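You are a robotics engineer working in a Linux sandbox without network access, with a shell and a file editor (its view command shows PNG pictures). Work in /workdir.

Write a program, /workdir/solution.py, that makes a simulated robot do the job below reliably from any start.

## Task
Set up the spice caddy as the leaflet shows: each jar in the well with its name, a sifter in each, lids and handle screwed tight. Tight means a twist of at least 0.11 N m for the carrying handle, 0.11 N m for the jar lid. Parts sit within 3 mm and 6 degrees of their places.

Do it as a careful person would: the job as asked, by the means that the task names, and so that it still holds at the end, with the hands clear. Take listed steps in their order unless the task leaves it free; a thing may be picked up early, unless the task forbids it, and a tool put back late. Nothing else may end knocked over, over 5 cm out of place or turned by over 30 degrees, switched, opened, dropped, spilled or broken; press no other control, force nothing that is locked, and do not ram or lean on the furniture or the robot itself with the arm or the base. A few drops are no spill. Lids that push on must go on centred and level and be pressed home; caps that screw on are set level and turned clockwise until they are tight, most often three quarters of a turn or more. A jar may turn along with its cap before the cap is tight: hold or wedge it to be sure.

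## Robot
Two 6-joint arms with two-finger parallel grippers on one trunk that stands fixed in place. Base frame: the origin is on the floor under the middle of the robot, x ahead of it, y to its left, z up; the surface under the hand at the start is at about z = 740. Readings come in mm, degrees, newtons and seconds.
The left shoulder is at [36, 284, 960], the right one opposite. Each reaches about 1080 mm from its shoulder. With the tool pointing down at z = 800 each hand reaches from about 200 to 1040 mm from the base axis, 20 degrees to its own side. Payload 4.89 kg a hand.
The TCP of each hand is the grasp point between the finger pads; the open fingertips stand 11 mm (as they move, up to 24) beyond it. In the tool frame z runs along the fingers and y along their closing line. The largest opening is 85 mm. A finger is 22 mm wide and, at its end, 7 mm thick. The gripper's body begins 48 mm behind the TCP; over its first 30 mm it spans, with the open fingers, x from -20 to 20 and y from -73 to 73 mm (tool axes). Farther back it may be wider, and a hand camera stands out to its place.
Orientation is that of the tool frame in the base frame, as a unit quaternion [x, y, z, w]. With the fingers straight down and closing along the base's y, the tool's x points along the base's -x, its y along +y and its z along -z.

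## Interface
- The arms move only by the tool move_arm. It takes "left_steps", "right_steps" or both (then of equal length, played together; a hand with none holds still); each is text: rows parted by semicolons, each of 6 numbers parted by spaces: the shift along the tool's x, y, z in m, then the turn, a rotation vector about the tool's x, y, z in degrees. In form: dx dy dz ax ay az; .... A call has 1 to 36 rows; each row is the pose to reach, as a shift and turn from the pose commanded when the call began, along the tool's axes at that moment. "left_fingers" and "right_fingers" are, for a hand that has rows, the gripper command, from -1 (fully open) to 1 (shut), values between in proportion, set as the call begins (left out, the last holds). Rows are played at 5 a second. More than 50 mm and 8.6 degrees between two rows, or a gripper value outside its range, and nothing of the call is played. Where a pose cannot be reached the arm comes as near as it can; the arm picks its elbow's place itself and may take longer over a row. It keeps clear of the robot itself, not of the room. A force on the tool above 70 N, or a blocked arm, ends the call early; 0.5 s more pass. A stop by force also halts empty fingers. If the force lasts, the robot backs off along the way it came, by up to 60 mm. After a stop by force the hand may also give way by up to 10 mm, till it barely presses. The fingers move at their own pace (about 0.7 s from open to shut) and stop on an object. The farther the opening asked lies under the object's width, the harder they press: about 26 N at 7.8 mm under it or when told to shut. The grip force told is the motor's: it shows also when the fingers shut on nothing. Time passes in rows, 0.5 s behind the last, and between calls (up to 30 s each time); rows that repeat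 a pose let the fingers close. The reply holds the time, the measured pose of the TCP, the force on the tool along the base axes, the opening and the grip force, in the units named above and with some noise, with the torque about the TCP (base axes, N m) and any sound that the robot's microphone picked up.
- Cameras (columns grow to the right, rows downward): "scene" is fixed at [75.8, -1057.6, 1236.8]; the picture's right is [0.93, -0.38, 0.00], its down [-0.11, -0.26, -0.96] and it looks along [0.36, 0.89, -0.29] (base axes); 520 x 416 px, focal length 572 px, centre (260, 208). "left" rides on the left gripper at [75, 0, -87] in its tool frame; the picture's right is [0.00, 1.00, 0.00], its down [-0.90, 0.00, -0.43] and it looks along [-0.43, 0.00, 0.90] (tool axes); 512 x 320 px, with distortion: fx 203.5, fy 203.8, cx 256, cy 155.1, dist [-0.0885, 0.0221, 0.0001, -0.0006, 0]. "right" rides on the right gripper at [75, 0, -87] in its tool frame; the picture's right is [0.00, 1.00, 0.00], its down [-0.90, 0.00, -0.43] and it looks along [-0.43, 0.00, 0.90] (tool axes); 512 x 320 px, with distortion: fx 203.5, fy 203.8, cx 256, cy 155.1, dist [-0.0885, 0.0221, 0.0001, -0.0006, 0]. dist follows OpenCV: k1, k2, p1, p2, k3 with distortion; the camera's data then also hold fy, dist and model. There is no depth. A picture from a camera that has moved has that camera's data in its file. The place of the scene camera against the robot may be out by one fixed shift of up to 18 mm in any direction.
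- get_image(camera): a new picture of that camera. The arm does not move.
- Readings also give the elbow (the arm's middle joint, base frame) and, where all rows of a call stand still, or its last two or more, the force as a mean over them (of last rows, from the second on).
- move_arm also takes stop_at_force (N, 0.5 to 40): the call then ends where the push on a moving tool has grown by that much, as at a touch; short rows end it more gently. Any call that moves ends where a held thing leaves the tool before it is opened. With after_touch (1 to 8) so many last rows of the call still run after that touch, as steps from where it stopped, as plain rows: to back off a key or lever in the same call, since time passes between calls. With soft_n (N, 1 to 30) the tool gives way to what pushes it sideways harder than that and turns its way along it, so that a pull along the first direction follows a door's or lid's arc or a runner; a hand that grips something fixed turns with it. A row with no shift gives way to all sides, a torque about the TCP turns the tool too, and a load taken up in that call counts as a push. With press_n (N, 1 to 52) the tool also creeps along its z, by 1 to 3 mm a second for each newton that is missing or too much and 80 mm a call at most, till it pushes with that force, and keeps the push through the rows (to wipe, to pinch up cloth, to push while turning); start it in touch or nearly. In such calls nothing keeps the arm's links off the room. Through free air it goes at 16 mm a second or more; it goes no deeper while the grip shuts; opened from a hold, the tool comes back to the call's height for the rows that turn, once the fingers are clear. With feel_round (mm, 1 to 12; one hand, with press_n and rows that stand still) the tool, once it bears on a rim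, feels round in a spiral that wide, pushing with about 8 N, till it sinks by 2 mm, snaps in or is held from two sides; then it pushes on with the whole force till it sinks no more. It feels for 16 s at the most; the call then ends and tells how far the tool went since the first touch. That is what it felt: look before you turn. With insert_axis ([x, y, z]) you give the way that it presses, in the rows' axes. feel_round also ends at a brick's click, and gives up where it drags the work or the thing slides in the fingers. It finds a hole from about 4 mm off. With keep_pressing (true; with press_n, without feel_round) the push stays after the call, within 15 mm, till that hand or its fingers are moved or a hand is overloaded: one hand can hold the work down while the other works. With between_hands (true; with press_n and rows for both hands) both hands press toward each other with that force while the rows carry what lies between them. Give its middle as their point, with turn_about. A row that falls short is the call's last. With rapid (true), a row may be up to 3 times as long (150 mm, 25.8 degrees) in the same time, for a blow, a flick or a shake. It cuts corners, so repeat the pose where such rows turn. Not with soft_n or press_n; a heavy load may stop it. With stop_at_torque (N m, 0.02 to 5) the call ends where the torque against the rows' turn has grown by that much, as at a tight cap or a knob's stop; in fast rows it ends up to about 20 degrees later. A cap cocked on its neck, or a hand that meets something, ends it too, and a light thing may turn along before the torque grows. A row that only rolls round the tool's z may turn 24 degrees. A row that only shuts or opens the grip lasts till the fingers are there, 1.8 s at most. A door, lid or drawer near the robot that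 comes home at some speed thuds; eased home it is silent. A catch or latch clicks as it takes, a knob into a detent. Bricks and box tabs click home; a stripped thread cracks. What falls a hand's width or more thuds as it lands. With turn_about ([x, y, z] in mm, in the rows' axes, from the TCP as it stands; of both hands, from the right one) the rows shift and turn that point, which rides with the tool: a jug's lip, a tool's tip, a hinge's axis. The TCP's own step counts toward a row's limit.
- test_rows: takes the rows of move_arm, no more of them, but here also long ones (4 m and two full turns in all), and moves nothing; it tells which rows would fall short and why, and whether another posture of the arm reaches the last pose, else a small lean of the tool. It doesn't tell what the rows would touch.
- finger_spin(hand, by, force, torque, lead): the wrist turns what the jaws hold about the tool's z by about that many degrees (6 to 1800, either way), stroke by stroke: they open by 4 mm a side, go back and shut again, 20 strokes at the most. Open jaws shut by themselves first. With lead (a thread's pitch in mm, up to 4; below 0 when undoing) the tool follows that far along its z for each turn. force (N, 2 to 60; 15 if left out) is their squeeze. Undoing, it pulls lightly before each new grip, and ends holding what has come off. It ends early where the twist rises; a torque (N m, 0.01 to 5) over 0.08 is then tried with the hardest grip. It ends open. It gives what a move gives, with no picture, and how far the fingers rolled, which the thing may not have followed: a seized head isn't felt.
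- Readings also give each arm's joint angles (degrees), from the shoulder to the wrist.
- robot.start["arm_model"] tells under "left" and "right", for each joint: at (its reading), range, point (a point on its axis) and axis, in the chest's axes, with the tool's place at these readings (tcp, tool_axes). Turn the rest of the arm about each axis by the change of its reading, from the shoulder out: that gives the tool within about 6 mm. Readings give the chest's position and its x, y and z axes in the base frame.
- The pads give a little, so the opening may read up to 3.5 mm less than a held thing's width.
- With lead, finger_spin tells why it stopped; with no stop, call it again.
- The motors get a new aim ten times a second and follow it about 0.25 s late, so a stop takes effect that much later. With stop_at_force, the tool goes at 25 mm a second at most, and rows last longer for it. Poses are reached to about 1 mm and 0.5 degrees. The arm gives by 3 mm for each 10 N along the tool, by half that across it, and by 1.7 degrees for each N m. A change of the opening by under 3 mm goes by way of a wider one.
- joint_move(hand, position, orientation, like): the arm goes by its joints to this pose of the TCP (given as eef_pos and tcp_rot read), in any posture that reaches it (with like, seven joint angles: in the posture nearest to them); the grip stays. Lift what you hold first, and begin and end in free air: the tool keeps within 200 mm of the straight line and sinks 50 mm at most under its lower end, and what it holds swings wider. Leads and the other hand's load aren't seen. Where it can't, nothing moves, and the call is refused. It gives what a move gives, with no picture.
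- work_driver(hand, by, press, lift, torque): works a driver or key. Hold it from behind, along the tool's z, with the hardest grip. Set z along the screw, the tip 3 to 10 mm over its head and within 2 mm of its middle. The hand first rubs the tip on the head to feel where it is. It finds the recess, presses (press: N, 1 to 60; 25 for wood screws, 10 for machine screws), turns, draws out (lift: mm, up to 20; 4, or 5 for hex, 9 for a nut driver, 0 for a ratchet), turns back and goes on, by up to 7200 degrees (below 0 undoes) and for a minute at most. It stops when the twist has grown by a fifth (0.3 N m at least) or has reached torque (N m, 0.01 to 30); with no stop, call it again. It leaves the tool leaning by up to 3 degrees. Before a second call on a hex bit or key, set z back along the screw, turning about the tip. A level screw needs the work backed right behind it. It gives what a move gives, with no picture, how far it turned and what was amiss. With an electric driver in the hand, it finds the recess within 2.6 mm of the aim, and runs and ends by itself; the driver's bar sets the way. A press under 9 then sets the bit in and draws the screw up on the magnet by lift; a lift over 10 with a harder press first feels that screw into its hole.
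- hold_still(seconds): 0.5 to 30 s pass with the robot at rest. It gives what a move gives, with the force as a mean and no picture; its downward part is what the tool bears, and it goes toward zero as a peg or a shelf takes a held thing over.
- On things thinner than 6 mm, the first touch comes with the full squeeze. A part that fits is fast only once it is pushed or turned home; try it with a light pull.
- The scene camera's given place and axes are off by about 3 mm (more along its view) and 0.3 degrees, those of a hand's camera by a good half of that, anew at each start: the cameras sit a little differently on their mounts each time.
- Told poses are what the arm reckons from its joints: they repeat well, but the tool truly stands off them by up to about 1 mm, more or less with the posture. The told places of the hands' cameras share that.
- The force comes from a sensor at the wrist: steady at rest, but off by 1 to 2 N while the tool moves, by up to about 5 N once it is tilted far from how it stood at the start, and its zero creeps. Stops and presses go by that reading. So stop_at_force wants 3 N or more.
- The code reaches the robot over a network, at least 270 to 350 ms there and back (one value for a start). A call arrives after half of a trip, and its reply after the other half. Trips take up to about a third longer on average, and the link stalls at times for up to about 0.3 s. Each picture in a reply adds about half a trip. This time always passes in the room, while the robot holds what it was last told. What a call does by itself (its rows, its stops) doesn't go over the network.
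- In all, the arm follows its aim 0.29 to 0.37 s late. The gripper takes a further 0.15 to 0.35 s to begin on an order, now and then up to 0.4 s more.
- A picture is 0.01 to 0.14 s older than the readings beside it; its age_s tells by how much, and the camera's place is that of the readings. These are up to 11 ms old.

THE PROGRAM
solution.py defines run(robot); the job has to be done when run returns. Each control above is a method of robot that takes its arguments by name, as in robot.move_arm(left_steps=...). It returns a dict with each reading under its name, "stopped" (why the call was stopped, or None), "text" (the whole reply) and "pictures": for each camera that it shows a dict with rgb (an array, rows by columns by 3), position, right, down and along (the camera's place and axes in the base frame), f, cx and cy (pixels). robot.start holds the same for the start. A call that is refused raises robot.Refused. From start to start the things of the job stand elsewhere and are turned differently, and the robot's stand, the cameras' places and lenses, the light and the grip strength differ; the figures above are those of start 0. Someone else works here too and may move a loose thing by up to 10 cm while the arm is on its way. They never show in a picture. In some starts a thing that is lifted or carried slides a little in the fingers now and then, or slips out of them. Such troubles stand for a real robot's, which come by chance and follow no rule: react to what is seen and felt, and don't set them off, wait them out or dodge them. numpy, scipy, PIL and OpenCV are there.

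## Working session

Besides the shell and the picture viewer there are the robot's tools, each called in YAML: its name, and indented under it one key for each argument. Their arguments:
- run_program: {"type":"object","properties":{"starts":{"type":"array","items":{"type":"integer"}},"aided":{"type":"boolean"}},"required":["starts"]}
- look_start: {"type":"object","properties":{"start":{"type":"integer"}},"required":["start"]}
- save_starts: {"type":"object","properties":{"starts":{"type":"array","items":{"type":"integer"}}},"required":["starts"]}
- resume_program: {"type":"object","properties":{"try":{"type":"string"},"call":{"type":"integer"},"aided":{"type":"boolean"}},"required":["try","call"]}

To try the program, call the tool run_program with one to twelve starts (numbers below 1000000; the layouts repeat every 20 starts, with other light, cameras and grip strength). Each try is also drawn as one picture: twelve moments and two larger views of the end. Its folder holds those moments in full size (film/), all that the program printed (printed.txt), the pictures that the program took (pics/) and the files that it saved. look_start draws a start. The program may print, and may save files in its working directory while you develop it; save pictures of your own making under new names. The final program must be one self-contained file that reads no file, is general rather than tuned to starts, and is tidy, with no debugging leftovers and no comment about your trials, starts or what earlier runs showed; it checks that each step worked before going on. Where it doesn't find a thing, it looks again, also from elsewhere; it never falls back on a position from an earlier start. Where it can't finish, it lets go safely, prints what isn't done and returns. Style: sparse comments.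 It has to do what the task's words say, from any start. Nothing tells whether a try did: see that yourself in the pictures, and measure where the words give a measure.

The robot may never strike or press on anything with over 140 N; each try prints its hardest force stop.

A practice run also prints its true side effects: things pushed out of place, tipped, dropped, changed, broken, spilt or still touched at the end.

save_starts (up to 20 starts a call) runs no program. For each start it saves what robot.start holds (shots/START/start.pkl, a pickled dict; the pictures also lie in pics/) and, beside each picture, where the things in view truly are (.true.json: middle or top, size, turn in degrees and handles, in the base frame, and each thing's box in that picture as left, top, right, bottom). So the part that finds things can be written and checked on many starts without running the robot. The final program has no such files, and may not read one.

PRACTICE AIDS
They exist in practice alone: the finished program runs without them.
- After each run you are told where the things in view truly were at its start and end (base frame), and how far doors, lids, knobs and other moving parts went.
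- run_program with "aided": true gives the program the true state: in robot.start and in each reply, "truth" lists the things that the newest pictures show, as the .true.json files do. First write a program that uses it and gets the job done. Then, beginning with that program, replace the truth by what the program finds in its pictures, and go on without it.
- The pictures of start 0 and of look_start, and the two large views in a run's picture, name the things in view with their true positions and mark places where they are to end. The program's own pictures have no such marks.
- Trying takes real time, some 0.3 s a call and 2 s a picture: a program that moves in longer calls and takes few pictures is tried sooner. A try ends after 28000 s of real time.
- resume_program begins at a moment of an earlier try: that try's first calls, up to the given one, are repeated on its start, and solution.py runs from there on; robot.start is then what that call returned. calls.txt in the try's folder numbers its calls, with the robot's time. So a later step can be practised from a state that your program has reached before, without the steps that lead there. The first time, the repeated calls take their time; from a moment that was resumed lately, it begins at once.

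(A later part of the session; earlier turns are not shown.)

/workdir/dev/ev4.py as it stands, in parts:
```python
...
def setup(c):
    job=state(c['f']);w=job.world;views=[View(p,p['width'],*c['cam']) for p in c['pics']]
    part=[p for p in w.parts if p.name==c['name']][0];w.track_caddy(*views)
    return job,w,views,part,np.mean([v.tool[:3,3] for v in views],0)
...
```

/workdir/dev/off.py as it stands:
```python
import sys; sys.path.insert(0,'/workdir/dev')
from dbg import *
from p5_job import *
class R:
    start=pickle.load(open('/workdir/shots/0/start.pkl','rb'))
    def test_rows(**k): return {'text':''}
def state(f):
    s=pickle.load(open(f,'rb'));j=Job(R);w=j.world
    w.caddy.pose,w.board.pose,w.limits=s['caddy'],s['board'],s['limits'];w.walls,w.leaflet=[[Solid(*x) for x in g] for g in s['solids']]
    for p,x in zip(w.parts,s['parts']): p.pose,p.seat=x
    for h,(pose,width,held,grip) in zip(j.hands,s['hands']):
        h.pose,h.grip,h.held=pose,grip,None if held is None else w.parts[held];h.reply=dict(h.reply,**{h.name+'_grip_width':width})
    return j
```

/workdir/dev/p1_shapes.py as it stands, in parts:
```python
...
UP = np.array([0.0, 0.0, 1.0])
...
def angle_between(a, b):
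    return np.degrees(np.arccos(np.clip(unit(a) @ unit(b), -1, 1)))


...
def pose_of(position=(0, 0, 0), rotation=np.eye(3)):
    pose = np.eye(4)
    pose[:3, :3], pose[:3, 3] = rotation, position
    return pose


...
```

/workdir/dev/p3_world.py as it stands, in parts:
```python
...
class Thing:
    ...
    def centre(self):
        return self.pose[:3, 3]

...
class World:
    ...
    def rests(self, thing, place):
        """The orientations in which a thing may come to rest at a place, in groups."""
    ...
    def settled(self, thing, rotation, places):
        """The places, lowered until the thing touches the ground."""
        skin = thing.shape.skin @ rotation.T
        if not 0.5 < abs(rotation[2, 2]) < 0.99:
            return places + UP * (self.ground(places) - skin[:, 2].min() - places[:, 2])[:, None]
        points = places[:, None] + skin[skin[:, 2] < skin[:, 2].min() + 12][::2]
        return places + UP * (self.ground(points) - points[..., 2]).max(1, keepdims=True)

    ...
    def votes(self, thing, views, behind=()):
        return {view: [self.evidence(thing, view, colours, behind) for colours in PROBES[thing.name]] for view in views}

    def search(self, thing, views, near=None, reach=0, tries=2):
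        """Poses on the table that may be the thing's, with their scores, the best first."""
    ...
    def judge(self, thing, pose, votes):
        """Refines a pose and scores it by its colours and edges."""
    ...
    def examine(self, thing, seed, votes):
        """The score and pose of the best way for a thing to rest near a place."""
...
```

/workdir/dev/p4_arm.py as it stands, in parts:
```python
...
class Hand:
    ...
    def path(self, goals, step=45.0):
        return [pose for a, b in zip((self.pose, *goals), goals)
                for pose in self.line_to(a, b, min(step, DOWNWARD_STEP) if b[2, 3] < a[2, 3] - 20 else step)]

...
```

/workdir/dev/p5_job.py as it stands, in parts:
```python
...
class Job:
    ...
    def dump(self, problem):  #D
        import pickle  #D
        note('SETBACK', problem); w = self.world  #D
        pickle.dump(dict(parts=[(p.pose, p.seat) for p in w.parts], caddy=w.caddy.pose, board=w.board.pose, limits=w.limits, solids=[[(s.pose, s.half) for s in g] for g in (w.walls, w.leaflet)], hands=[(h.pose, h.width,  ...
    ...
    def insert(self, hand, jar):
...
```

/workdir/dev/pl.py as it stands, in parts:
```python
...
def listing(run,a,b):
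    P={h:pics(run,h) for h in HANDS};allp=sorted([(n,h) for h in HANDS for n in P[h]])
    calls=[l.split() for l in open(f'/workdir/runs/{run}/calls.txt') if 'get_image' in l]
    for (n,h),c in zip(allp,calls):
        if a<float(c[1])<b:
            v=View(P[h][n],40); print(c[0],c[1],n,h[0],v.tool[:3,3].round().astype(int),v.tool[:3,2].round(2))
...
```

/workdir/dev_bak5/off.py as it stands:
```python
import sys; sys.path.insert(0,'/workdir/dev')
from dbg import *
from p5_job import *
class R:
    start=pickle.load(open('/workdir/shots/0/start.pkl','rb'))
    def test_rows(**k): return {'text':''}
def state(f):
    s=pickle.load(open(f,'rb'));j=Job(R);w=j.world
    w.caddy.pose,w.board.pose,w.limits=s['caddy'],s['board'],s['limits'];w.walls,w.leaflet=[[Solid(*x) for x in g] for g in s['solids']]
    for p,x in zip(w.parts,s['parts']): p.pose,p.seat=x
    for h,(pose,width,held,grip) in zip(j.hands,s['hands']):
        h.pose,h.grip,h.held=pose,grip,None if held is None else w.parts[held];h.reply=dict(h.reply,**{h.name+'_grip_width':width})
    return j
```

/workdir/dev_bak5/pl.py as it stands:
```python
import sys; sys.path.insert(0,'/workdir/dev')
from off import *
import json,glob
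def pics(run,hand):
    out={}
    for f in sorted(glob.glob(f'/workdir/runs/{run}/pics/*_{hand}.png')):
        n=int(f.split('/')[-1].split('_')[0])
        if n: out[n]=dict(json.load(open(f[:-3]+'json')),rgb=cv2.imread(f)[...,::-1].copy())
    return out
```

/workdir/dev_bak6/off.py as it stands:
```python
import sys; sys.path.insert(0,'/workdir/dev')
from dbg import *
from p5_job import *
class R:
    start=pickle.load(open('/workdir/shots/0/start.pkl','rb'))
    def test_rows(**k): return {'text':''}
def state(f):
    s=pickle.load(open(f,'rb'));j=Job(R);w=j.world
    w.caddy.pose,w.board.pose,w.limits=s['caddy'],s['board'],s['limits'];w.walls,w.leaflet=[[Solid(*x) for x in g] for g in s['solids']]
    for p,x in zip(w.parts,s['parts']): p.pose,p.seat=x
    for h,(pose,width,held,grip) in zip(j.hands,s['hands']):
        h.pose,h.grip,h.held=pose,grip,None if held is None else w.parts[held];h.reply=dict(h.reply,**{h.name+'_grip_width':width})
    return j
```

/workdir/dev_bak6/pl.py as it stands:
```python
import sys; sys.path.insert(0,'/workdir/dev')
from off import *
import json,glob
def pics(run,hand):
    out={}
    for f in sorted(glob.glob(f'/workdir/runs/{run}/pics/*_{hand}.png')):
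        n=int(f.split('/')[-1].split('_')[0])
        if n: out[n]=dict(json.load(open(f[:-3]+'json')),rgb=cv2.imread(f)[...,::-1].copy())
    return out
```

```bash
cd /workdir; grep -n "#D" dev/p*.py | cut -c1-220; ls runs | tr '\n' ' '; du -sh runs; df -h . | tail -1; cat dev/exp.py dev/x_r2.py dev/x_t.py
```

```text
dev/p1_shapes.py:24:DEBUG = {'clock': 0, 'shots': [], 'truth': None, 'on': False}  #D
dev/p1_shapes.py:25:np.set_printoptions(suppress=True, precision=1, linewidth=200, floatmode='fixed')  #D
dev/p1_shapes.py:26:def note(*a):  #D
dev/p1_shapes.py:27:    if DEBUG['on']: print('%5.0f' % DEBUG['clock'], *a, file=open('log.txt', 'a'))  #D
dev/p2_views.py:1:from p1_shapes import *  #D
dev/p3_world.py:1:from p2_views import *  #D
dev/p3_world.py:193:        note('find_caddy', pose[:3, 3], '%.2f' % agree, count)  #D
dev/p3_world.py:205:        note('track_caddy', pose[:3, 3] - self.caddy.centre, turn_vector(pose[:3, :3] @ self.caddy.pose[:3, :3].T), '%.2f' % agree, count)  #D
dev/p3_world.py:284:        if VERBOSE: print('peak', peak)  #D
dev/p3_world.py:326:        if VERBOSE: print('    ', thing.name, pose[:3, 3], pose[:3, 2], '%.2f %.2f' % (colour, agree), count)  #D
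dev/p3_world.py:354:        note('track', thing.name, pose[:3, 3] - thing.centre, '%.2f' % score)  #D
dev/p3_world.py:357:            note('  search', thing.name, pose[:3, 3] - thing.centre, '%.2f' % score)  #D
dev/p3_world.py:370:        note('locate', thing.name, '%.2f %.2f' % (score, aloft_score), *(p is not None and p[:3, 2:].T.ravel() for p in (pose, aloft_pose)))  #D
dev/p3_world.py:383:        note('side', part.name, '%.2f' % (hollowness(part.pose, view) if part.kind == 'lid' else fit_holes(part.pose, view, 3)[1]))  #D
dev/p3_world.py:415:                        note('forget', thing.name, thing.centre)  #D
dev/p3_world.py:425:                if VERBOSE: print('  cand', name, pose[:3, 3], '%.2f' % score)  #D
dev/p3_world.py:428:                if apart: LOG.append((name, score, pose))  #D
dev/p3_world.py:437:VERBOSE = False; LOG = []  #D
dev/p4_arm.py:1:from p3_world import *  #D
dev/p4_arm.py:108:        DEBUG['clock'] = self.reply['clock']  #D
dev/p4_arm.py:109:        extra = [l for l in self.reply['text'].split('\n') if not l.startswith(('clock', 'chest', 'left_', 'right_')) and 'joints allow' not in l]  #D
dev/p4_arm.py:110:        if extra or len(options) > 1: note('   ', self.name, [k for k in options if 'steps' not in k], self.reading('eef_pos'), 'F', self.reading('wrist_force'), 'Tz %.3f' % self.reading('wrist_torque')
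dev/p4_arm.py:143:        if "fall short" in text: note('  TEST', goals[-1][:3, 3], goals[-1][:3, 2], text[:150])  #D
dev/p4_arm.py:200:        DEBUG['truth'] = reply.get('truth')  #D
dev/p4_arm.py:201:        DEBUG['shots'].append(dict(reply['pictures'][self.name], hand=self.name, width=self.width, truth=reply.get('truth'), tag='', held=self.held and self.held.name, grip=self.grip))  #D
dev/p4_arm.py:202:        note('pic', len(DEBUG['shots']) - 1, self.name)  #D
dev/p5_job.py:1:from p4_arm import *  #D
dev/p5_job.py:76:        DEBUG['clock'] = reply['clock']  #D
dev/p5_job.py:168:                note('found', [(p.name, p.centre.round().astype(int).tolist(), round(p.tilt)) for p in world.known() if p.seat is None], 'missing', [p.name for p in world.parts if p.pose is None])  #D
dev/p5_job.py:218:        if part.pose is not None: self.compare(part, part.pose, 'inspect')  #D
dev/p5_job.py:221:    def dump(self, problem):  #D
dev/p5_job.py:222:        import pickle  #D
dev/p5_job.py:223:        note('SETBACK', problem); w = self.world  #D
dev/p5_job.py:224:        pickle.dump(dict(parts=[(p.pose, p.seat) for p in w.parts], caddy=w.caddy.pose, board=w.board.pose, limits=w.limits, solids=[[(s.pose, s.half) for s in g] for g in (w.walls, w.leaflet)], hands=[
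dev/p5_job.py:225:    def compare(self, thing, pose, tag):  #D
dev/p5_job.py:226:        names = {'handle': 'carrying handle', 'lid': 'jar lid', 'sifter': 'sifter insert', 'caddy': 'spice caddy'}  #D
dev/p5_job.py:227:        true = [t for t in DEBUG['truth'] or [] if t['name'] == names.get(thing.name, thing.name)]  #D
dev/p5_job.py:228:        if true:  #D
dev/p5_job.py:229:            c = pose[:3, 3] - pose[:3, 2] * 11.5 * (thing.kind == 'caddy')  #D
dev/p5_job.py:230:            t = min(true, key=lambda t: np.linalg.norm(c - t['centre']))  #D
dev/p5_job.py:231:            note('  TRUE', tag, thing.name, t['centre'], 'err', c - t['centre'], 'tilt %.1f/%d' % (angle_between(pose[:3, 2], UP), t['tilt']), 'yaw %.1f/%d' % (bearing(pose[:3, 0]), t['yaw']))  #D
dev/p5_job.py:291:                note('plan_pick', part.name, hand.name, '%.0f' % _, opening, 'tilt %.0f' % part.tilt)  #D
dev/p5_job.py:339:                note('push', part.name, hand.name, start[:3, 3], start[:3, 2], way)  #D
dev/p5_job.py:359:            self.compare(part, part.pose, 'pick')  #D
dev/p5_job.py:391:            results = [darkness]  #D
dev/p5_job.py:399:            results = [kept[1], moved[1]]  #D
dev/p5_job.py:403:                results.append(contrast)  #D
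dev/p5_job.py:404:        d = inverse(view.tool) @ pose  #D
dev/p5_job.py:405:        note('grip', part.name, d[:3, 3] - hand.grip[:3, 3], turn_vector(d[:3, :3] @ hand.grip[:3, :3].T), ['%.2f' % r for r in results])  #D
dev/p5_job.py:406:        self.compare(part, pose, 'held')  #D
dev/p5_job.py:457:        note('put_aside', part.name, place[:3, 3], place[:3, 2], 'left %.1f' % (hand.pose[2, 3] - goal[2, 3] + 5))  #D
dev/p5_job.py:483:        note('plan_place', part.name, 'clear %.1f' % min(options, key=first)[1])  #D
dev/p5_job.py:502:                self.compare(world.caddy, world.caddy.pose, 'hover')  #D
dev/p5_job.py:515:        d = inverse(caddy.pose) @ pose  #D
dev/p5_job.py:516:        note('seated', part.name, d[:3, 3] - seat[:3, 3], turn_vector(d[:3, :3] @ seat[:3, :3].T), '%.2f' % agree)  #D
dev/p5_job.py:517:        self.compare(part, pose, 'seated')  #D
dev/p5_job.py:534:        note('aim', pose[:3, 3] - sifter.centre, '%.2f' % darkness)  #D
dev/p5_job.py:535:        self.compare(sifter, pose, 'aim')  #D
dev/p5_job.py:547:            note('rocked', '%.1f' % short, '%.1f' % ((resting - world.caddy.pose) @ seat)[2, 3])  #D
dev/p5_job.py:559:        note('caught?', hand.held.name, '%.2f %.2f' % (stays, follows))  #D
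dev/p5_job.py:560:        self.compare(jar, jar.pose, 'host')  #D
dev/p5_job.py:577:            note('insert', hand.held.name, offsets[best], 'short %.1f' % short)  #D
dev/p5_job.py:687:        note('plan_hold', 'clear %.1f' % min(options, key=first)[1], min(options, key=first)[2].name, 'turns')  #D
dev/p5_job.py:726:        note('  turned %.0f' % part.turned, stopped)  #D
dev/p5_job.py:753:        note('screw', part.name, hand.name, span[0], span[-1])  #D
dev/p5_job.py:769:        self.compare(world.caddy, world.caddy.pose, 'screwed')  #D
dev/p5_job.py:770:        self.sits(part, part.seat, view)  #D
dev/p5_job.py:788:        note('steady', place[:3, 3] - world.caddy.centre, bearing(place[:3, 0]) - bearing(world.caddy.pose[:3, 0]))  #D
dev/p5_job.py:862:            note('STEP', words)  #D
dev/p5_job.py:875:                self.dump(problem)  #D
dev/p5_job.py:878:                if setbacks[words] >= 7 or DEBUG['clock'] > 3000: return  #D
dev/p5_job.py:895:                self.dump(problem)  #D
dev/p5_job.py:899:    DEBUG['on'] = True  #D
dev/p5_job.py:900:    import atexit, pickle  #D
dev/p5_job.py:902:    try: job.work(); job.withdraw()  #D
dev/p5_job.py:903:    finally: pickle.dump(DEBUG['shots'], open('shots.pkl', 'wb')); job.work = job.withdraw = lambda: 0  #D
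003_start3 004_start0 005_start0 006_start0 007_start0 008_start0 009_start0 010_start0 011_start0 012_start25 012_start27 012_start29 012_start30 013_start21 013_start22 013_start23 013_start24 013_start26 013_start28 013_start30 013_start31 013_start32 013_start33 013_start36 013_start39 014_start20 014_start22 014_start23 015_start0 015_start13 015_start3 016_start1 016_start10 016_start11 016_start12 016_start19 016_start2 016_start4 016_start5 016_start6 016_start7 016_start8 016_start9 017_start10 018_start10 019_start0 019_start1 019_start12 019_start14 019_start15 019_start16 019_start17 019_start2 019_start3 019_start4 019_start7 019_start8 020_start10 020_start13 020_start14 020_start15 020_start16 020_start17 020_start18 020_start19 020_start2 020_start5 020_start7 020_start8 021_start0 022_start40 022_start43 022_start46 022_start47 022_start48 022_start50 022_start52 022_start53 022_start55 022_start57 022_start58 022_start59 023_start60 023_start61 023_start62 023_start63 023_start64 023_start65 023_start69 023_start71 023_start74 023_start76 023_start78 023_start98 024_start0 024_start22 025_start1 025_start10 025_start13 025_start16 025_start18 025_start2 025_start5 025_start7 026_start1 026_start10 026_start13 026_start16 026_start18 026_start19 026_start2 026_start3 026_start5 026_start7 027_start11 027_start12 027_start13 027_start14 027_start15 027_start17 027_start2 027_start20 027_start4 027_start6 027_start8 027_start9 028_start100 028_start101 028_start102 028_start103 028_start104 028_start105 028_start106 028_start107 028_start108 028_start109 028_start110 028_start111 8.5G	runs
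/dev/vda        252G   12G   70G  15% /
"""python3 exp.py file.py : solution.py = debug build with run replaced by the file's"""
import sys,subprocess
subprocess.run(['python3','build.py'],cwd='/workdir/dev')
s=open('/workdir/solution.py').read()
open('/workdir/solution.py','w').write(s[:s.index('def run(robot)')]+open(sys.argv[1]).read())
def run(robot):
    import pickle
    DEBUG['on']=True
    job=Job(robot);w=job.world;rng=np.random.default_rng(int(abs(robot.start['left_eef_pos'][0])*10)+int(robot.start['pictures']['left']['rgb'].sum()%1000))
    drop={'handle':2,**{j.name:1 for j in w.jars}}
    low=job.lower_into;steps=job.open_steps
    def lower_into(hand,seat):
        k=hand.held.kind
        if drop[hand.held.name]:
            drop[hand.held.name]-=1;hand.held.failures=0
            goal=w.caddy.pose@seat@inverse(hand.grip);h=WAY_IN[k]+rng.uniform(10,35)
            off=rng.normal(0,rng.choice([4,4,20]),2)
            if k=='jar': off=(w.caddy.pose[:3,:3]@(abs(off[0])*np.sign(seat[0,3]),off[1],0))[:2]
            hand.move(shifted(goal,w.caddy.axis*(h+60*(np.hypot(*off)>12))+(*off,0)),settle=2,step=25);note('INJECT drop',k,h,off)
            hand.set_fingers(2*hand.held.radius+12);hand.move(hand.eased(shifted(hand.pose,UP*60)));hand.set_fingers(0);hand.check_held()
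        return low(hand,seat)
    job.lower_into=lower_into
    job.open_steps=lambda:(s for s in steps() if 'sifter' not in s[0] and 'lid' not in s[0])
    try: job.work();job.withdraw()
    finally: pickle.dump(DEBUG['shots'],open('shots.pkl','wb'))
    todo = [step[0] for step in job.open_steps()]
    print(f"Not done: {'; '.join(todo)}." if todo else "Handle and jars are in.")
def run(robot):
    import pickle
    DEBUG['on']=True
    job=Job(robot);w=job.world;rng=np.random.default_rng(int(abs(robot.start['left_eef_pos'][0])*10)+int(robot.start['pictures']['left']['rgb'].sum()%1000))
    aside={'handle':0,'jar':0,'sifter':1,'lid':1}
    wrong={'handle':[6],'jar':[10],'sifter':[5,-6],'lid':[6,-8,4]}
    blind={'handle':int(rng.random()<.5),'jar':0,'sifter':1,'lid':1}
    orig,low,sits=job.insert,job.lower_into,job.sits
    def insert(hand,jar):
        part=hand.held;k=part.kind
        if aside[k] and not part.failures:
            if hand.name=='left':
                if k=='lid': return orig(hand,jar)
                job.setters=[job.hands[1]]; job.put_aside(hand); hand=job.pick(part)
                if hand.name=='left': return orig(hand,jar)
            aside[k]-=1; p0=hand.pose
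            x=w.limits[1,0]-rng.uniform(250,660)
            spot=np.array([x,w.limits[0,1]-rng.uniform(25,45),790])
            g=hand.posed(spot,-UP,0)
            if hand.reaches(g):
                job.travel(hand,g);note('INJECT aside',part.name,spot)
                hand.set_fingers(75);hand.held=None;part.fell_at=p0[:3,3]
                raise Problem('injected: rolled aside')
        return orig(hand,jar)
    def lower_into(hand,seat):
        k=hand.held.kind
        if wrong[k]:
            d=wrong[k].pop(0);note('INJECT slide',k,d);hand.grip=shifted(hand.grip,-UP*d)
        elif k in('lid','sifter') and rng.random()<.6:
            note('INJECT offset');hand.grip=shifted(hand.grip,(rng.choice([-2.2,2.2]),0,0))
        return low(hand,seat)
    def sits2(part,seat,view,*a):
        r=sits(part,seat,view,*a)
        if not a and r and blind[part.kind] and not part.turned:
            blind[part.kind]-=1;note('INJECT blind');return False
        return r
    job.insert,job.lower_into,job.sits=insert,lower_into,sits2
    try: job.work();job.withdraw()
    finally: pickle.dump(DEBUG['shots'],open('shots.pkl','wb'))
    todo = [step[0] for step in job.open_steps()]
    print(f"Not done: {'; '.join(todo)}." if todo else "The spice caddy is set up.")
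```

```bash
cd /workdir; cat > /tmp/v.py <<'E'
import re,glob,numpy as np
n=0
for f in sorted(glob.glob('/workdir/runs/0[12][0-9]_*/log.txt')):
    if int(f.split('/')[-2][:3])<19: continue
    for l in open(f):
        m=re.search(r'TRUE (pick) (.*?) \[(.*?)\] err \[(.*?)\] tilt (\S+)/(\S+)',l)
        if m:
            n+=1;e=np.array(m[4].split(),float);a,b=float(m[5]),float(m[6])
            if np.linalg.norm(e)>4.5 or abs(a-b)>7: print(f.split('/')[-2],l.strip())
print(n)
E
python3 /tmp/v.py; cat > /tmp/v.py <<'E'
import sys; sys.path.insert(0,'/workdir/dev')
from pl import *
listing('028_start110',170,420)
E
python3 /tmp/v.py
```

```text
019_start12 467   TRUE pick sifter [620.0, 497.0, 753.0] err [ 0.3 -2.0  1.0] tilt 21.0/32 yaw 0.2/168
019_start17 267   TRUE pick pepper jar [525.0, 22.0, 807.0] err [ 14.1   8.0 -45.0] tilt 90.1/13 yaw -144.3/-6
019_start8 439   TRUE pick sifter [862.0, -20.0, 759.0] err [-3.1 -1.0  4.1] tilt 18.0/0 yaw 6.3/161
019_start8 496   TRUE pick sifter [568.0, -39.0, 747.0] err [-0.7 -0.0  4.1] tilt 18.0/0 yaw 8.4/-72
020_start10 721   TRUE pick sifter [525.0, 146.0, 747.0] err [ 2.6 -1.6  4.1] tilt 18.0/0 yaw -1.9/177
020_start10 896   TRUE pick lid [652.0, -399.0, 759.0] err [ 0.2 -0.3  3.6] tilt 36.0/22 yaw -5.6/-153
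020_start10 1161   TRUE pick lid [519.0, -341.0, 752.0] err [ 0.1 -0.9 -0.1] tilt 171.8/180 yaw 177.1/-158
020_start10 1165   TRUE pick lid [519.0, -341.0, 752.0] err [ 0.7 -3.1 -0.1] tilt 171.8/180 yaw 173.7/-158
020_start10 1196   TRUE pick lid [572.0, -329.0, 774.0] err [ 0.1 -0.9  0.6] tilt 144.0/90 yaw -179.7/-110
020_start10 1199   TRUE pick lid [572.0, -329.0, 774.0] err [ 1.2 -0.5  0.6] tilt 144.0/90 yaw 162.4/-110
020_start10 1202   TRUE pick lid [572.0, -329.0, 774.0] err [-0.1 -0.6  0.6] tilt 144.0/90 yaw 161.6/-110
020_start16 394   TRUE pick sifter [639.0, 114.0, 759.0] err [ 2.8 -1.8  0.0] tilt 180.0/0 yaw 180.0/12
020_start16 408   TRUE pick sifter [639.0, 114.0, 759.0] err [-2.6  0.7  0.0] tilt 180.0/0 yaw 180.0/12
020_start16 472   TRUE pick sifter [499.0, 345.0, 753.0] err [-0.2  1.9 -2.3] tilt 158.1/38 yaw 179.7/-130
020_start16 481   TRUE pick sifter [499.0, 345.0, 753.0] err [-0.6  0.7 -2.2] tilt 158.0/38 yaw 179.0/-130
020_start17 485   TRUE pick sifter [846.0, 307.0, 747.0] err [ 2.9 -0.3 -1.7] tilt 7.4/0 yaw -153.1/95
020_start19 641   TRUE pick lid [598.0, -416.0, 752.0] err [-0.9  3.0  5.9] tilt 18.0/0 yaw -4.7/1
020_start5 75   TRUE pick handle [734.0, -388.0, 815.0] err [ 7.5 -0.5  0.0] tilt 0.0/0 yaw -100.0/143
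020_start5 605   TRUE pick garlic jar [777.0, 230.0, 774.0] err [-1.0  1.4 -0.9] tilt 97.5/90 yaw 132.2/-29
020_start5 934   TRUE pick sifter [694.0, 521.0, 747.0] err [ 0.1  0.7 -2.1] tilt 146.9/180 yaw -12.3/124
020_start7 727   TRUE pick lid [601.0, -175.0, 764.0] err [ 0.1 -0.2 -0.0] tilt 180.0/0 yaw -180.0/159
020_start7 743   TRUE pick lid [601.0, -175.0, 764.0] err [-0.5  0.4 -0.0] tilt 180.0/0 yaw -180.0/159
020_start7 846   TRUE pick lid [642.0, -111.0, 774.0] err [-2.6  7.2  0.0] tilt 90.0/90 yaw 37.3/110
020_start7 1156   TRUE pick lid [737.0, -79.0, 764.0] err [ 1.2  0.2 -6.6] tilt 158.4/180 yaw -71.9/142
020_start8 480   TRUE pick sifter [575.0, 165.0, 747.0] err [ 1.0 -1.2  0.2] tilt 8.9/0 yaw 0.4/20
020_start8 536   TRUE pick sifter [862.0, -20.0, 759.0] err [-0.7 -0.7  4.1] tilt 18.0/0 yaw 6.9/161
020_start8 653   TRUE pick sifter [773.0, 389.0, 747.0] err [ 0.8 -0.8 -2.6] tilt 143.1/180 yaw 9.2/97
022_start47 753   TRUE pick sifter [520.0, 232.0, 747.0] err [ 2.0 -1.0  4.1] tilt 18.0/0 yaw 1.5/-145
022_start50 621   TRUE pick sifter [436.0, 132.0, 747.0] err [-0.4 -0.5 -0.0] tilt 0.0/180 yaw -0.0/-143
022_start50 1101   TRUE pick lid [757.0, -312.0, 764.0] err [ 0.7 -0.5  0.0] tilt 0.0/180 yaw 60.2/-20
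022_start52 337   TRUE pick chives jar [770.0, -130.0, 785.0] err [  1.8  -0.7 -11.0] tilt 90.0/76 yaw -34.2/-43
022_start52 591   TRUE pick sifter [620.0, 497.0, 753.0] err [ 0.1 -1.3  0.6] tilt 19.9/32 yaw 1.5/168
025_start13 555   TRUE pick sifter [484.0, 360.0, 754.0] err [-0.9  0.8  0.2] tilt 36.3/45 yaw -1.3/-109
025_start13 559   TRUE pick sifter [484.0, 360.0, 754.0] err [-0.1  0.2 -0.3] tilt 36.1/45 yaw -1.2/-109
025_start7 965   TRUE pick sifter [489.0, 22.0, 860.0] err [ 2.0 -1.4  1.7] tilt 30.8/19 yaw 154.1/-129
026_start1 757   TRUE pick lid [617.0, -51.0, 873.0] err [-0.8 -0.5 -1.9] tilt 9.5/38 yaw -2.1/-100
026_start1 1054   TRUE pick lid [596.0, -212.0, 764.0] err [ 1.3 -0.6 -0.0] tilt 0.0/180 yaw 0.1/-144
026_start16 1137   TRUE pick sifter [520.0, 27.0, 861.0] err [ -78.2 -670.7 -103.8] tilt 90.0/3 yaw 109.9/91
026_start16 1164   TRUE pick sifter [520.0, 27.0, 861.0] err [ -76.9 -670.7 -103.8] tilt 90.0/3 yaw 97.3/91
026_start19 772   TRUE pick lid [598.0, -416.0, 752.0] err [-1.0  2.8  5.9] tilt 18.0/0 yaw -6.5/1
027_start12 149   TRUE pick handle [421.0, 203.0, 753.0] err [-3.7 -2.3  3.0] tilt 90.0/87 yaw -83.4/117
027_start12 778   TRUE pick chives jar [572.0, 121.0, 809.0] err [-18.3  16.1   2.9] tilt 138.0/73 yaw 136.1/-40
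027_start12 1155   TRUE pick chives jar [570.0, 120.0, 809.0] err [-7.2  7.4 -4.2] tilt 101.9/73 yaw 120.2/-40
027_start12 1201   TRUE pick chives jar [570.0, 120.0, 809.0] err [-8.3  8.4 -4.2] tilt 101.9/71 yaw 125.2/-41
027_start12 1253   TRUE pick chives jar [570.0, 120.0, 809.0] err [-8.8  8.1 -4.2] tilt 101.9/71 yaw 119.9/-41
027_start17 98   TRUE pick handle [606.0, 72.0, 784.0] err [  5.6   1.2 -18.4] tilt 87.0/103 yaw -77.8/30
027_start17 128   TRUE pick handle [794.0, -15.0, 759.0] err [1.5 0.2 6.6] tilt 87.0/92 yaw -38.2/-124
027_start17 155   TRUE pick handle [794.0, -15.0, 759.0] err [ 2.3 -0.3  6.6] tilt 87.0/92 yaw -35.1/-124
027_start17 855   TRUE pick chives jar [564.0, 195.0, 816.0] err [-29.1   7.1  -0.5] tilt 173.4/52 yaw 85.3/177
027_start20 140   TRUE pick handle [346.0, 261.0, 753.0] err [ 1.7 -7.6  0.6] tilt 87.0/87 yaw 14.0/-89
027_start4 432   TRUE pick garlic jar [552.0, -63.0, 834.0] err [ 3.8  2.8 -0.9] tilt 7.3/3 yaw -116.7/-31
027_start4 987   TRUE pick chives jar [626.0, 9.0, 829.0] err [  2.1  18.3 -22.3] tilt 134.0/40 yaw -155.0/-47
027_start4 1000   TRUE pick chives jar [626.0, 9.0, 829.0] err [  3.2  17.1 -22.3] tilt 134.0/40 yaw -156.0/-47
027_start8 303   TRUE pick handle [527.0, -163.0, 758.0] err [-0.7 -3.4 -4.6] tilt 89.9/92 yaw -104.0/79
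027_start8 854   TRUE pick chives jar [652.0, 27.0, 811.0] err [ 87.2   5.1 -37.0] tilt 90.0/74 yaw -145.3/-90
027_start8 1076   TRUE pick chives jar [652.0, 27.0, 811.0] err [32.1 -1.8  0.2] tilt 162.5/74 yaw 86.7/-90
027_start8 1127   TRUE pick chives jar [652.0, 28.0, 811.0] err [28.1 -1.2  0.2] tilt 162.5/73 yaw 87.7/-92
027_start9 212   TRUE pick handle [526.0, -28.0, 765.0] err [ 4.3 -1.7  0.6] tilt 87.0/87 yaw -109.4/159
027_start9 1514   TRUE pick garlic jar [575.0, 22.0, 811.0] err [23.2  0.3  2.2] tilt 139.3/75 yaw -176.7/-177
1017
87 195.6 111 l [ 626  -25 1008] [ 0.01 -0.00 -1.00]
93 207.6 118 r [ 793 -147  921] [ 0.00 -0.00 -1.00]
99 222.9 125 r [628 -77 905] [ 0.01  0.00 -1.00]
104 233.2 131 r [625 -78 934] [-0.00 -0.00 -1.00]
108 245.8 136 l [423  98 831] [ 0.48 -0.52 -0.71]
114 257.1 142 l [ 406   49 1029] [ 0.00  0.00 -1.00]
116 259.7 145 l [ 488  119 1030] [ 0.00  0.00 -1.00]
118 262.5 147 l [ 487  -21 1030] [ 0.00 -0.00 -1.00]
121 285.2 151 l [423  96 832] [ 0.47 -0.52 -0.71]
127 296.6 158 l [ 407   48 1029] [ 0.00 -0.00 -1.00]
129 299.1 160 l [ 488  118 1029] [-0.01  0.00 -1.00]
131 302.0 162 l [ 487  -23 1030] [ 0.00  0.00 -1.00]
134 324.4 166 l [423  95 834] [ 0.48 -0.52 -0.70]
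141 338.8 174 l [ 480  310 1070] [-0.17  0.00 -0.99]
142 339.3 175 r [ 480 -130 1070] [-0.17 -0.00 -0.98]
144 341.9 177 l [ 640  310 1070] [-0.17  0.00 -0.99]
145 342.4 178 r [ 640 -130 1070] [-0.17  0.00 -0.99]
147 345.0 180 l [ 800  310 1070] [-0.00  0.00 -1.00]
148 345.5 181 r [ 800 -130 1070] [-0.00 -0.00 -1.00]
150 348.3 183 l [ 800  100 1072] [ 0.00 -0.00 -1.00]
151 348.8 184 r [ 800 -340 1070] [ 0.00  0.00 -1.00]
153 351.4 186 l [ 640  100 1070] [-0.17 -0.00 -0.98]
154 351.9 187 r [ 640 -339 1069] [-0.17  0.00 -0.99]
156 354.6 190 l [ 480   99 1070] [-0.17  0.00 -0.98]
157 355.1 191 r [ 480 -340 1070] [-0.17  0.00 -0.99]
161 376.0 196 l [489  25 856] [-0.00  0.00 -1.00]
167 386.8 202 l [487  26 822] [ 0.00 -0.00 -1.00]
170 398.9 206 l [496 -35 810] [-0.03  0.04 -1.00]
```

```bash
cd /workdir; sed -i 's/if np.linalg.norm(e)<30: out/if np.linalg.norm(e)<30 and n<len(sh): out/' dev/ev5.py; time timeout 570 python3 dev/ev5.py
```

```text
3 020_start10 75 sifter [535.00 218.00 753.00] true 36 had 33 now 19 err had 1.9 now 2.2 score 0.38 BAD
12 020_start10 84 sifter [525.00 146.00 747.00] true 0 had 18 now 1 err had 5.1 now 1.5 score 0.38 
23 020_start10 104 lid [ 652.00 -399.00  759.00] true 22 had 36 now 19 err had 3.6 now 0.7 score 0.39 
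35 020_start10 122 lid [ 519.00 -341.00  752.00] true 180 had 171 now 0 err had 0.9 now 1.1 score 0.35 
36 020_start10 123 lid [ 519.00 -341.00  752.00] true 180 had 171 now 0 err had 3.2 now 1.4 score 0.42 
39 020_start10 126 lid [ 572.00 -329.00  774.00] true 90 had 144 now 90 err had 1.1 now 1.3 score 0.24 
40 020_start10 127 lid [ 572.00 -329.00  774.00] true 90 had 144 now 90 err had 1.4 now 1.0 score 0.38 
41 020_start10 128 lid [ 572.00 -329.00  774.00] true 90 had 144 now 90 err had 0.9 now 0.8 score 0.39 
55 020_start14 51 sifter [496.00 275.00 759.00] true 0 had 1 now 17 err had 2.8 now 3.7 score 0.46 BAD
72 020_start14 76 lid [ 481.00 -102.00  759.00] true 22 had 17 now 38 err had 0.9 now 6.6 score 0.14 BAD
73 020_start14 80 lid [ 484.00 -277.00  760.00] true 24 had 29 now 39 err had 3.6 now 5.3 score 0.20 BAD
81 020_start14 89 lid [447.00 -42.00 752.00] true 180 had 180 now 0 err had 1.2 now 10.1 score 0.10 BAD
113 020_start16 39 sifter [500.00 214.00 759.00] true 0 had 0 now 18 err had 0.5 now 1.8 score 0.45 BAD
123 020_start16 56 sifter [499.00 345.00 753.00] true 38 had 158 now 36 err had 3.0 now 0.9 score 0.26 
124 020_start16 57 sifter [499.00 345.00 753.00] true 38 had 158 now 37 err had 2.4 now 1.5 score 0.35 
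162 020_start17 47 sifter [586.00 501.00 750.00] true 12 had 11 now 0 err had 0.7 now 3.4 score 0.39 BAD
168 020_start17 53 sifter [846.00 307.00 747.00] true 0 had 7 now 17 err had 3.4 now 4.1 score 0.28 BAD
205 020_start19 78 lid [ 598.00 -416.00  752.00] true 0 had 18 now 0 err had 6.7 now 1.3 score 0.40 
213 020_start19 90 lid [ 481.00 -264.00  752.00] true 180 had 180 now 90 err had 0.5 now 10.5 score 0.13 BAD
216 020_start19 93 lid [ 464.00 -265.00  762.00] true 90 had 90 now 0 err had 1.5 now 10.1 score 0.07 BAD
260 020_start2 79 lid [ 673.00 -366.00  752.00] true 0 had 0 now 89 err had 1.1 now 11.3 score 0.07 BAD
265 020_start2 88 lid [ 690.00 -436.00  752.00] true 180 had 180 now 89 err had 1.0 now 11.0 score 0.16 BAD
281 020_start5 140 sifter [484.00 110.00 753.00] true 33 had 32 now 17 err had 1.7 now 1.7 score 0.36 BAD
284 020_start5 143 sifter [694.00 521.00 747.00] true 180 had 146 now 0 err had 2.2 now 3.5 score 0.22 
295 020_start5 157 lid [684.00  71.00 764.00] true 0 had 0 now 90 err had 0.5 now 10.7 score 0.13 BAD
304 020_start5 172 lid [481.00 -32.00 759.00] true 21 had 19 now 37 err had 0.9 now 4.8 score 0.24 BAD
322 020_start7 59 sifter [520.00 232.00 747.00] true 0 had 0 now 17 err had 0.4 now 4.3 score 0.35 BAD
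323 020_start7 63 sifter [533.00 418.00 753.00] true 32 had 31 now 23 err had 1.5 now 2.7 score 0.45 BAD
335 020_start7 78 sifter [529.00 234.00 750.00] true 12 had 9 now 35 err had 2.2 now 3.7 score 0.38 BAD
343 020_start7 90 lid [ 605.00 -147.00  774.00] true 90 had 90 now 0 err had 0.8 now 10.0 score 0.10 BAD
347 020_start7 94 lid [ 618.00 -110.00  764.00] true 180 had 180 now 0 err had 0.9 now 6.6 score 0.07 BAD
350 020_start7 97 lid [ 642.00 -111.00  774.00] true 90 had 90 now 90 err had 7.7 now 0.8 score 0.32 
365 020_start7 121 lid [737.00 -79.00 764.00] true 180 had 158 now 0 err had 6.7 now 0.4 score 0.26 
366 020_start7 137 lid [737.00 -79.00 764.00] true 180 had 180 now 90 err had 0.2 now 11.5 score 0.13 BAD
370 020_start7 141 lid [ 745.00 -101.00  774.00] true 90 had 90 now 0 err had 0.9 now 10.7 score 0.12 BAD
380 020_start8 48 sifter [575.00 165.00 747.00] true 0 had 8 now 1 err had 1.6 now 1.7 score 0.36 
386 020_start8 54 sifter [862.00 -20.00 759.00] true 0 had 18 now 0 err had 4.2 now 0.7 score 0.40 
396 020_start8 67 sifter [773.00 389.00 747.00] true 180 had 143 now 0 err had 2.8 now 2.1 score 0.13 
414 020_start8 97 lid [ 871.00 -363.00  764.00] true 0 had 0 now 17 err had 1.3 now 2.1 score 0.27 BAD
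438 022_start40 46 lid [ 653.00 -300.00  759.00] true 21 had 21 now 35 err had 1.5 now 4.1 score 0.24 BAD
446 022_start40 57 lid [486.00 -67.00 761.00] true 27 had 24 now 43 err had 1.1 now 5.7 score 0.38 BAD
474 022_start43 85 lid [ 668.00 -410.00  752.00] true 0 had 0 now 7 err had 0.8 now 6.7 score 0.18 BAD
477 022_start43 89 lid [ 525.00 -335.00  758.00] true 17 had 16 now 14 err had 2.0 now 8.0 score 0.31 BAD
517 022_start47 118 sifter [520.00 232.00 747.00] true 0 had 18 now 0 err had 4.7 now 0.9 score 0.36 
527 022_start47 132 sifter [536.00 307.00 753.00] true 38 had 35 now 21 err had 2.9 now 2.0 score 0.35 BAD
564 022_start48 51 lid [ 870.00 -363.00  764.00] true 0 had 0 now 17 err had 1.7 now 2.9 score 0.25 BAD
586 022_start50 58 sifter [535.00 218.00 753.00] true 36 had 33 now 19 err had 1.4 now 2.6 score 0.33 BAD
613 022_start50 106 lid [ 757.00 -312.00  764.00] true 180 had 0 now 0 err had 0.9 now 8.1 score 0.13 BAD
631 022_start52 73 sifter [620.00 497.00 753.00] true 32 had 19 now 33 err had 1.4 now 0.9 score 0.36 
652 022_start52 104 lid [ 518.00 -188.00  752.00] true 0 had 0 now 19 err had 0.4 now 6.9 score 0.17 BAD
655 022_start52 108 lid [ 746.00 -250.00  759.00] true 21 had 18 now 39 err had 0.6 now 6.1 score 0.22 BAD
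776 022_start59 94 lid [ 533.00 -322.00  760.00] true 24 had 21 now 40 err had 0.8 now 5.7 score 0.27 BAD
785 025_start1 72 sifter [704.00 427.00 759.00] true 0 had 0 now 17 err had 0.7 now 3.0 score 0.30 BAD
865 025_start13 66 sifter [484.00 360.00 754.00] true 45 had 36 now 36 err had 1.2 now 1.2 score 0.54 BAD
866 025_start13 67 sifter [484.00 360.00 754.00] true 45 had 36 now 25 err had 0.4 now 1.8 score 0.50 BAD
893 025_start16 74 sifter [501.00 214.00 759.00] true 0 had 0 now 18 err had 0.9 now 1.9 score 0.44 BAD
1007 025_start2 77 sifter [756.00 383.00 759.00] true 0 had 0 now 11 err had 1.2 now 2.2 score 0.37 BAD
1054 025_start5 100 sifter [483.00 110.00 753.00] true 32 had 31 now 86 err had 2.3 now 5.5 score 0.37 BAD
1062 025_start5 132 sifter [484.00 232.00 753.00] true 33 had 32 now 17 err had 1.1 now 1.8 score 0.33 BAD
1102 025_start7 106 sifter [489.00  22.00 860.00] true 19 had 30 now 0 err had 3.0 now 113.4 score -0.00 BAD
1106 025_start7 113 sifter [532.00 418.00 753.00] true 31 had 30 now 82 err had 1.7 now 5.1 score 0.35 BAD
1109 025_start7 117 sifter [535.00 308.00 753.00] true 36 had 35 now 19 err had 1.3 now 1.9 score 0.35 BAD
1115 025_start7 152 sifter [ 575.00 -578.00  747.00] true 0 had 0 now 89 err had 0.4 now 16.3 score -0.01 BAD
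1119 025_start7 160 lid [ 639.00 -250.00  764.00] true 0 had 0 now 90 err had 0.9 now 10.2 score 0.13 BAD
1125 025_start7 171 lid [486.00  22.00 858.00] true 3 had 2 now 0 err had 1.2 now 106.1 score -0.00 BAD
1164 026_start1 58 lid [627.00  27.00 871.00] true 19 had 15 now 0 err had 1.8 now 107.3 score -0.00 BAD
1176 026_start1 74 lid [617.00 -51.00 873.00] true 38 had 9 now 0 err had 2.1 now 109.5 score -0.00 BAD
1180 026_start1 81 lid [ 697.00 -298.00  760.00] true 22 had 22 now 0 err had 1.9 now 8.9 score 0.20 BAD
1213 026_start10 55 sifter [535.00 218.00 753.00] true 36 had 33 now 18 err had 2.0 now 3.4 score 0.32 BAD
1221 026_start10 63 lid [624.00 -79.00 871.00] true 18 had 17 now 0 err had 1.4 now 108.1 score -0.00 BAD
1244 026_start16 42 sifter [500.00 214.00 759.00] true 0 had 0 now 18 err had 0.8 now 2.0 score 0.45 BAD
1277 026_start18 64 lid [672.00  72.00 871.00] true 18 had 18 now 90 err had 2.5 now 97.2 score -0.00 BAD
1323 026_start19 76 lid [ 598.00 -416.00  752.00] true 0 had 18 now 0 err had 6.6 now 1.1 score 0.39 
1327 026_start19 83 lid [ 533.00 -323.00  760.00] true 24 had 22 now 39 err had 1.1 now 4.1 score 0.25 BAD
1340 026_start3 61 sifter [616.00 357.00 747.00] true 0 had 0 now 17 err had 1.8 now 3.9 score 0.34 BAD
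1382 026_start5 50 sifter [484.00 110.00 753.00] true 33 had 33 now 83 err had 2.1 now 5.5 score 0.38 BAD
1387 026_start5 57 sifter [485.00 232.00 753.00] true 35 had 33 now 85 err had 1.2 now 5.7 score 0.38 BAD
1411 026_start5 86 lid [481.00 -31.00 759.00] true 21 had 18 now 37 err had 1.4 now 5.2 score 0.27 BAD
1426 026_start7 78 sifter [533.00 418.00 753.00] true 31 had 30 now 15 err had 1.7 now 2.0 score 0.34 BAD
1435 026_start7 95 lid [ 601.00 -175.00  764.00] true 0 had 0 now 89 err had 0.2 now 10.3 score 0.11 BAD
422 0.15310700470802344 61 24
real	2m57.004s
user	5m19.510s
sys	0m5.444s
```

```bash
cd /workdir; cat > /tmp/e5.py <<'E'
import sys; sys.path.insert(0,"/workdir/dev")
from ev5 import *
def one(c):
    j,w,part,v=setup(c);t0=time.time();centre=c['c']+c['e'];votes=w.votes(part,[v])
    out=[]
    for g in w.rests(part,centre):
        for r in g:
            s,p=w.judge(part,pose_of(w.settled(part,r,centre[None])[0],r),votes);out.append((s,p,angle_between(r[:,2],UP)))
    out.append((*w.examine(part,centre,votes),-1))
    return c['i'],out
if __name__=='__main__':
    RR=mp.Pool().map(one,[c for c in C if c['tag']=='pick' and c['c'][2]<800],1)
    pickle.dump(RR,open('/tmp/r5.pkl','wb'))
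    f=lambda t:min(t,180-t);n=0
    for i,out in RR:
        c=C[i];s,p,k=max(out,key=first);tilt=angle_between(p[:3,2],UP);e=np.linalg.norm(p[:3,3]-c['c'])
        good=[o[0] for o in out if np.linalg.norm(o[1][:3,3]-c['c'])<4.5 and abs(f(angle_between(o[1][:3,2],UP))-f(c['tilt']))<7]
        if e>4.5 or abs(f(tilt)-f(c['tilt']))>7: n+=1;print(i,c['run'],c['n'],c['kind'],c['c'],'true %d had %d now %d'%(c['tilt'],c['had'],tilt),'err %.1f'%e,'score %.2f from %d; good %.2f'%(s,k,max(good+[0])))
    print(n,len(RR))
E
time timeout 570 python3 /tmp/e5.py
```

```text
55 020_start14 51 sifter [496.00 275.00 759.00] true 0 had 1 now 18 err 3.8 score 0.49 from 18; good 0.45
73 020_start14 80 lid [ 484.00 -277.00  760.00] true 24 had 29 now 39 err 5.4 score 0.20 from 35; good 0.17
113 020_start16 39 sifter [500.00 214.00 759.00] true 0 had 0 now 18 err 1.5 score 0.45 from 17; good 0.37
162 020_start17 47 sifter [586.00 501.00 750.00] true 12 had 11 now 0 err 3.4 score 0.40 from 0; good 0.34
322 020_start7 59 sifter [520.00 232.00 747.00] true 0 had 0 now 17 err 4.3 score 0.35 from -1; good 0.34
335 020_start7 78 sifter [529.00 234.00 750.00] true 12 had 9 now 35 err 3.6 score 0.38 from 35; good 0.00
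865 025_start13 66 sifter [484.00 360.00 754.00] true 45 had 36 now 36 err 1.2 score 0.54 from 35; good 0.00
866 025_start13 67 sifter [484.00 360.00 754.00] true 45 had 36 now 35 err 0.6 score 0.51 from 35; good 0.00
893 025_start16 74 sifter [501.00 214.00 759.00] true 0 had 0 now 18 err 1.5 score 0.45 from 17; good 0.34
1025 025_start2 133 sifter [623.00 -73.00 759.00] true 0 had 0 now 90 err 10.2 score 0.33 from 90; good 0.32
1095 025_start7 86 sifter [520.00 232.00 747.00] true 0 had 0 now 17 err 4.2 score 0.39 from 17; good 0.35
1244 026_start16 42 sifter [500.00 214.00 759.00] true 0 had 0 now 18 err 1.7 score 0.46 from 17; good 0.36
1382 026_start5 50 sifter [484.00 110.00 753.00] true 33 had 33 now 83 err 5.4 score 0.39 from 90; good 0.38
1387 026_start5 57 sifter [485.00 232.00 753.00] true 35 had 33 now 85 err 5.7 score 0.38 from 90; good 0.38
1421 026_start7 73 sifter [520.00 232.00 747.00] true 0 had 0 now 17 err 4.3 score 0.37 from 17; good 0.35
15 416
real	2m11.210s
user	4m7.709s
sys	0m4.034s
```

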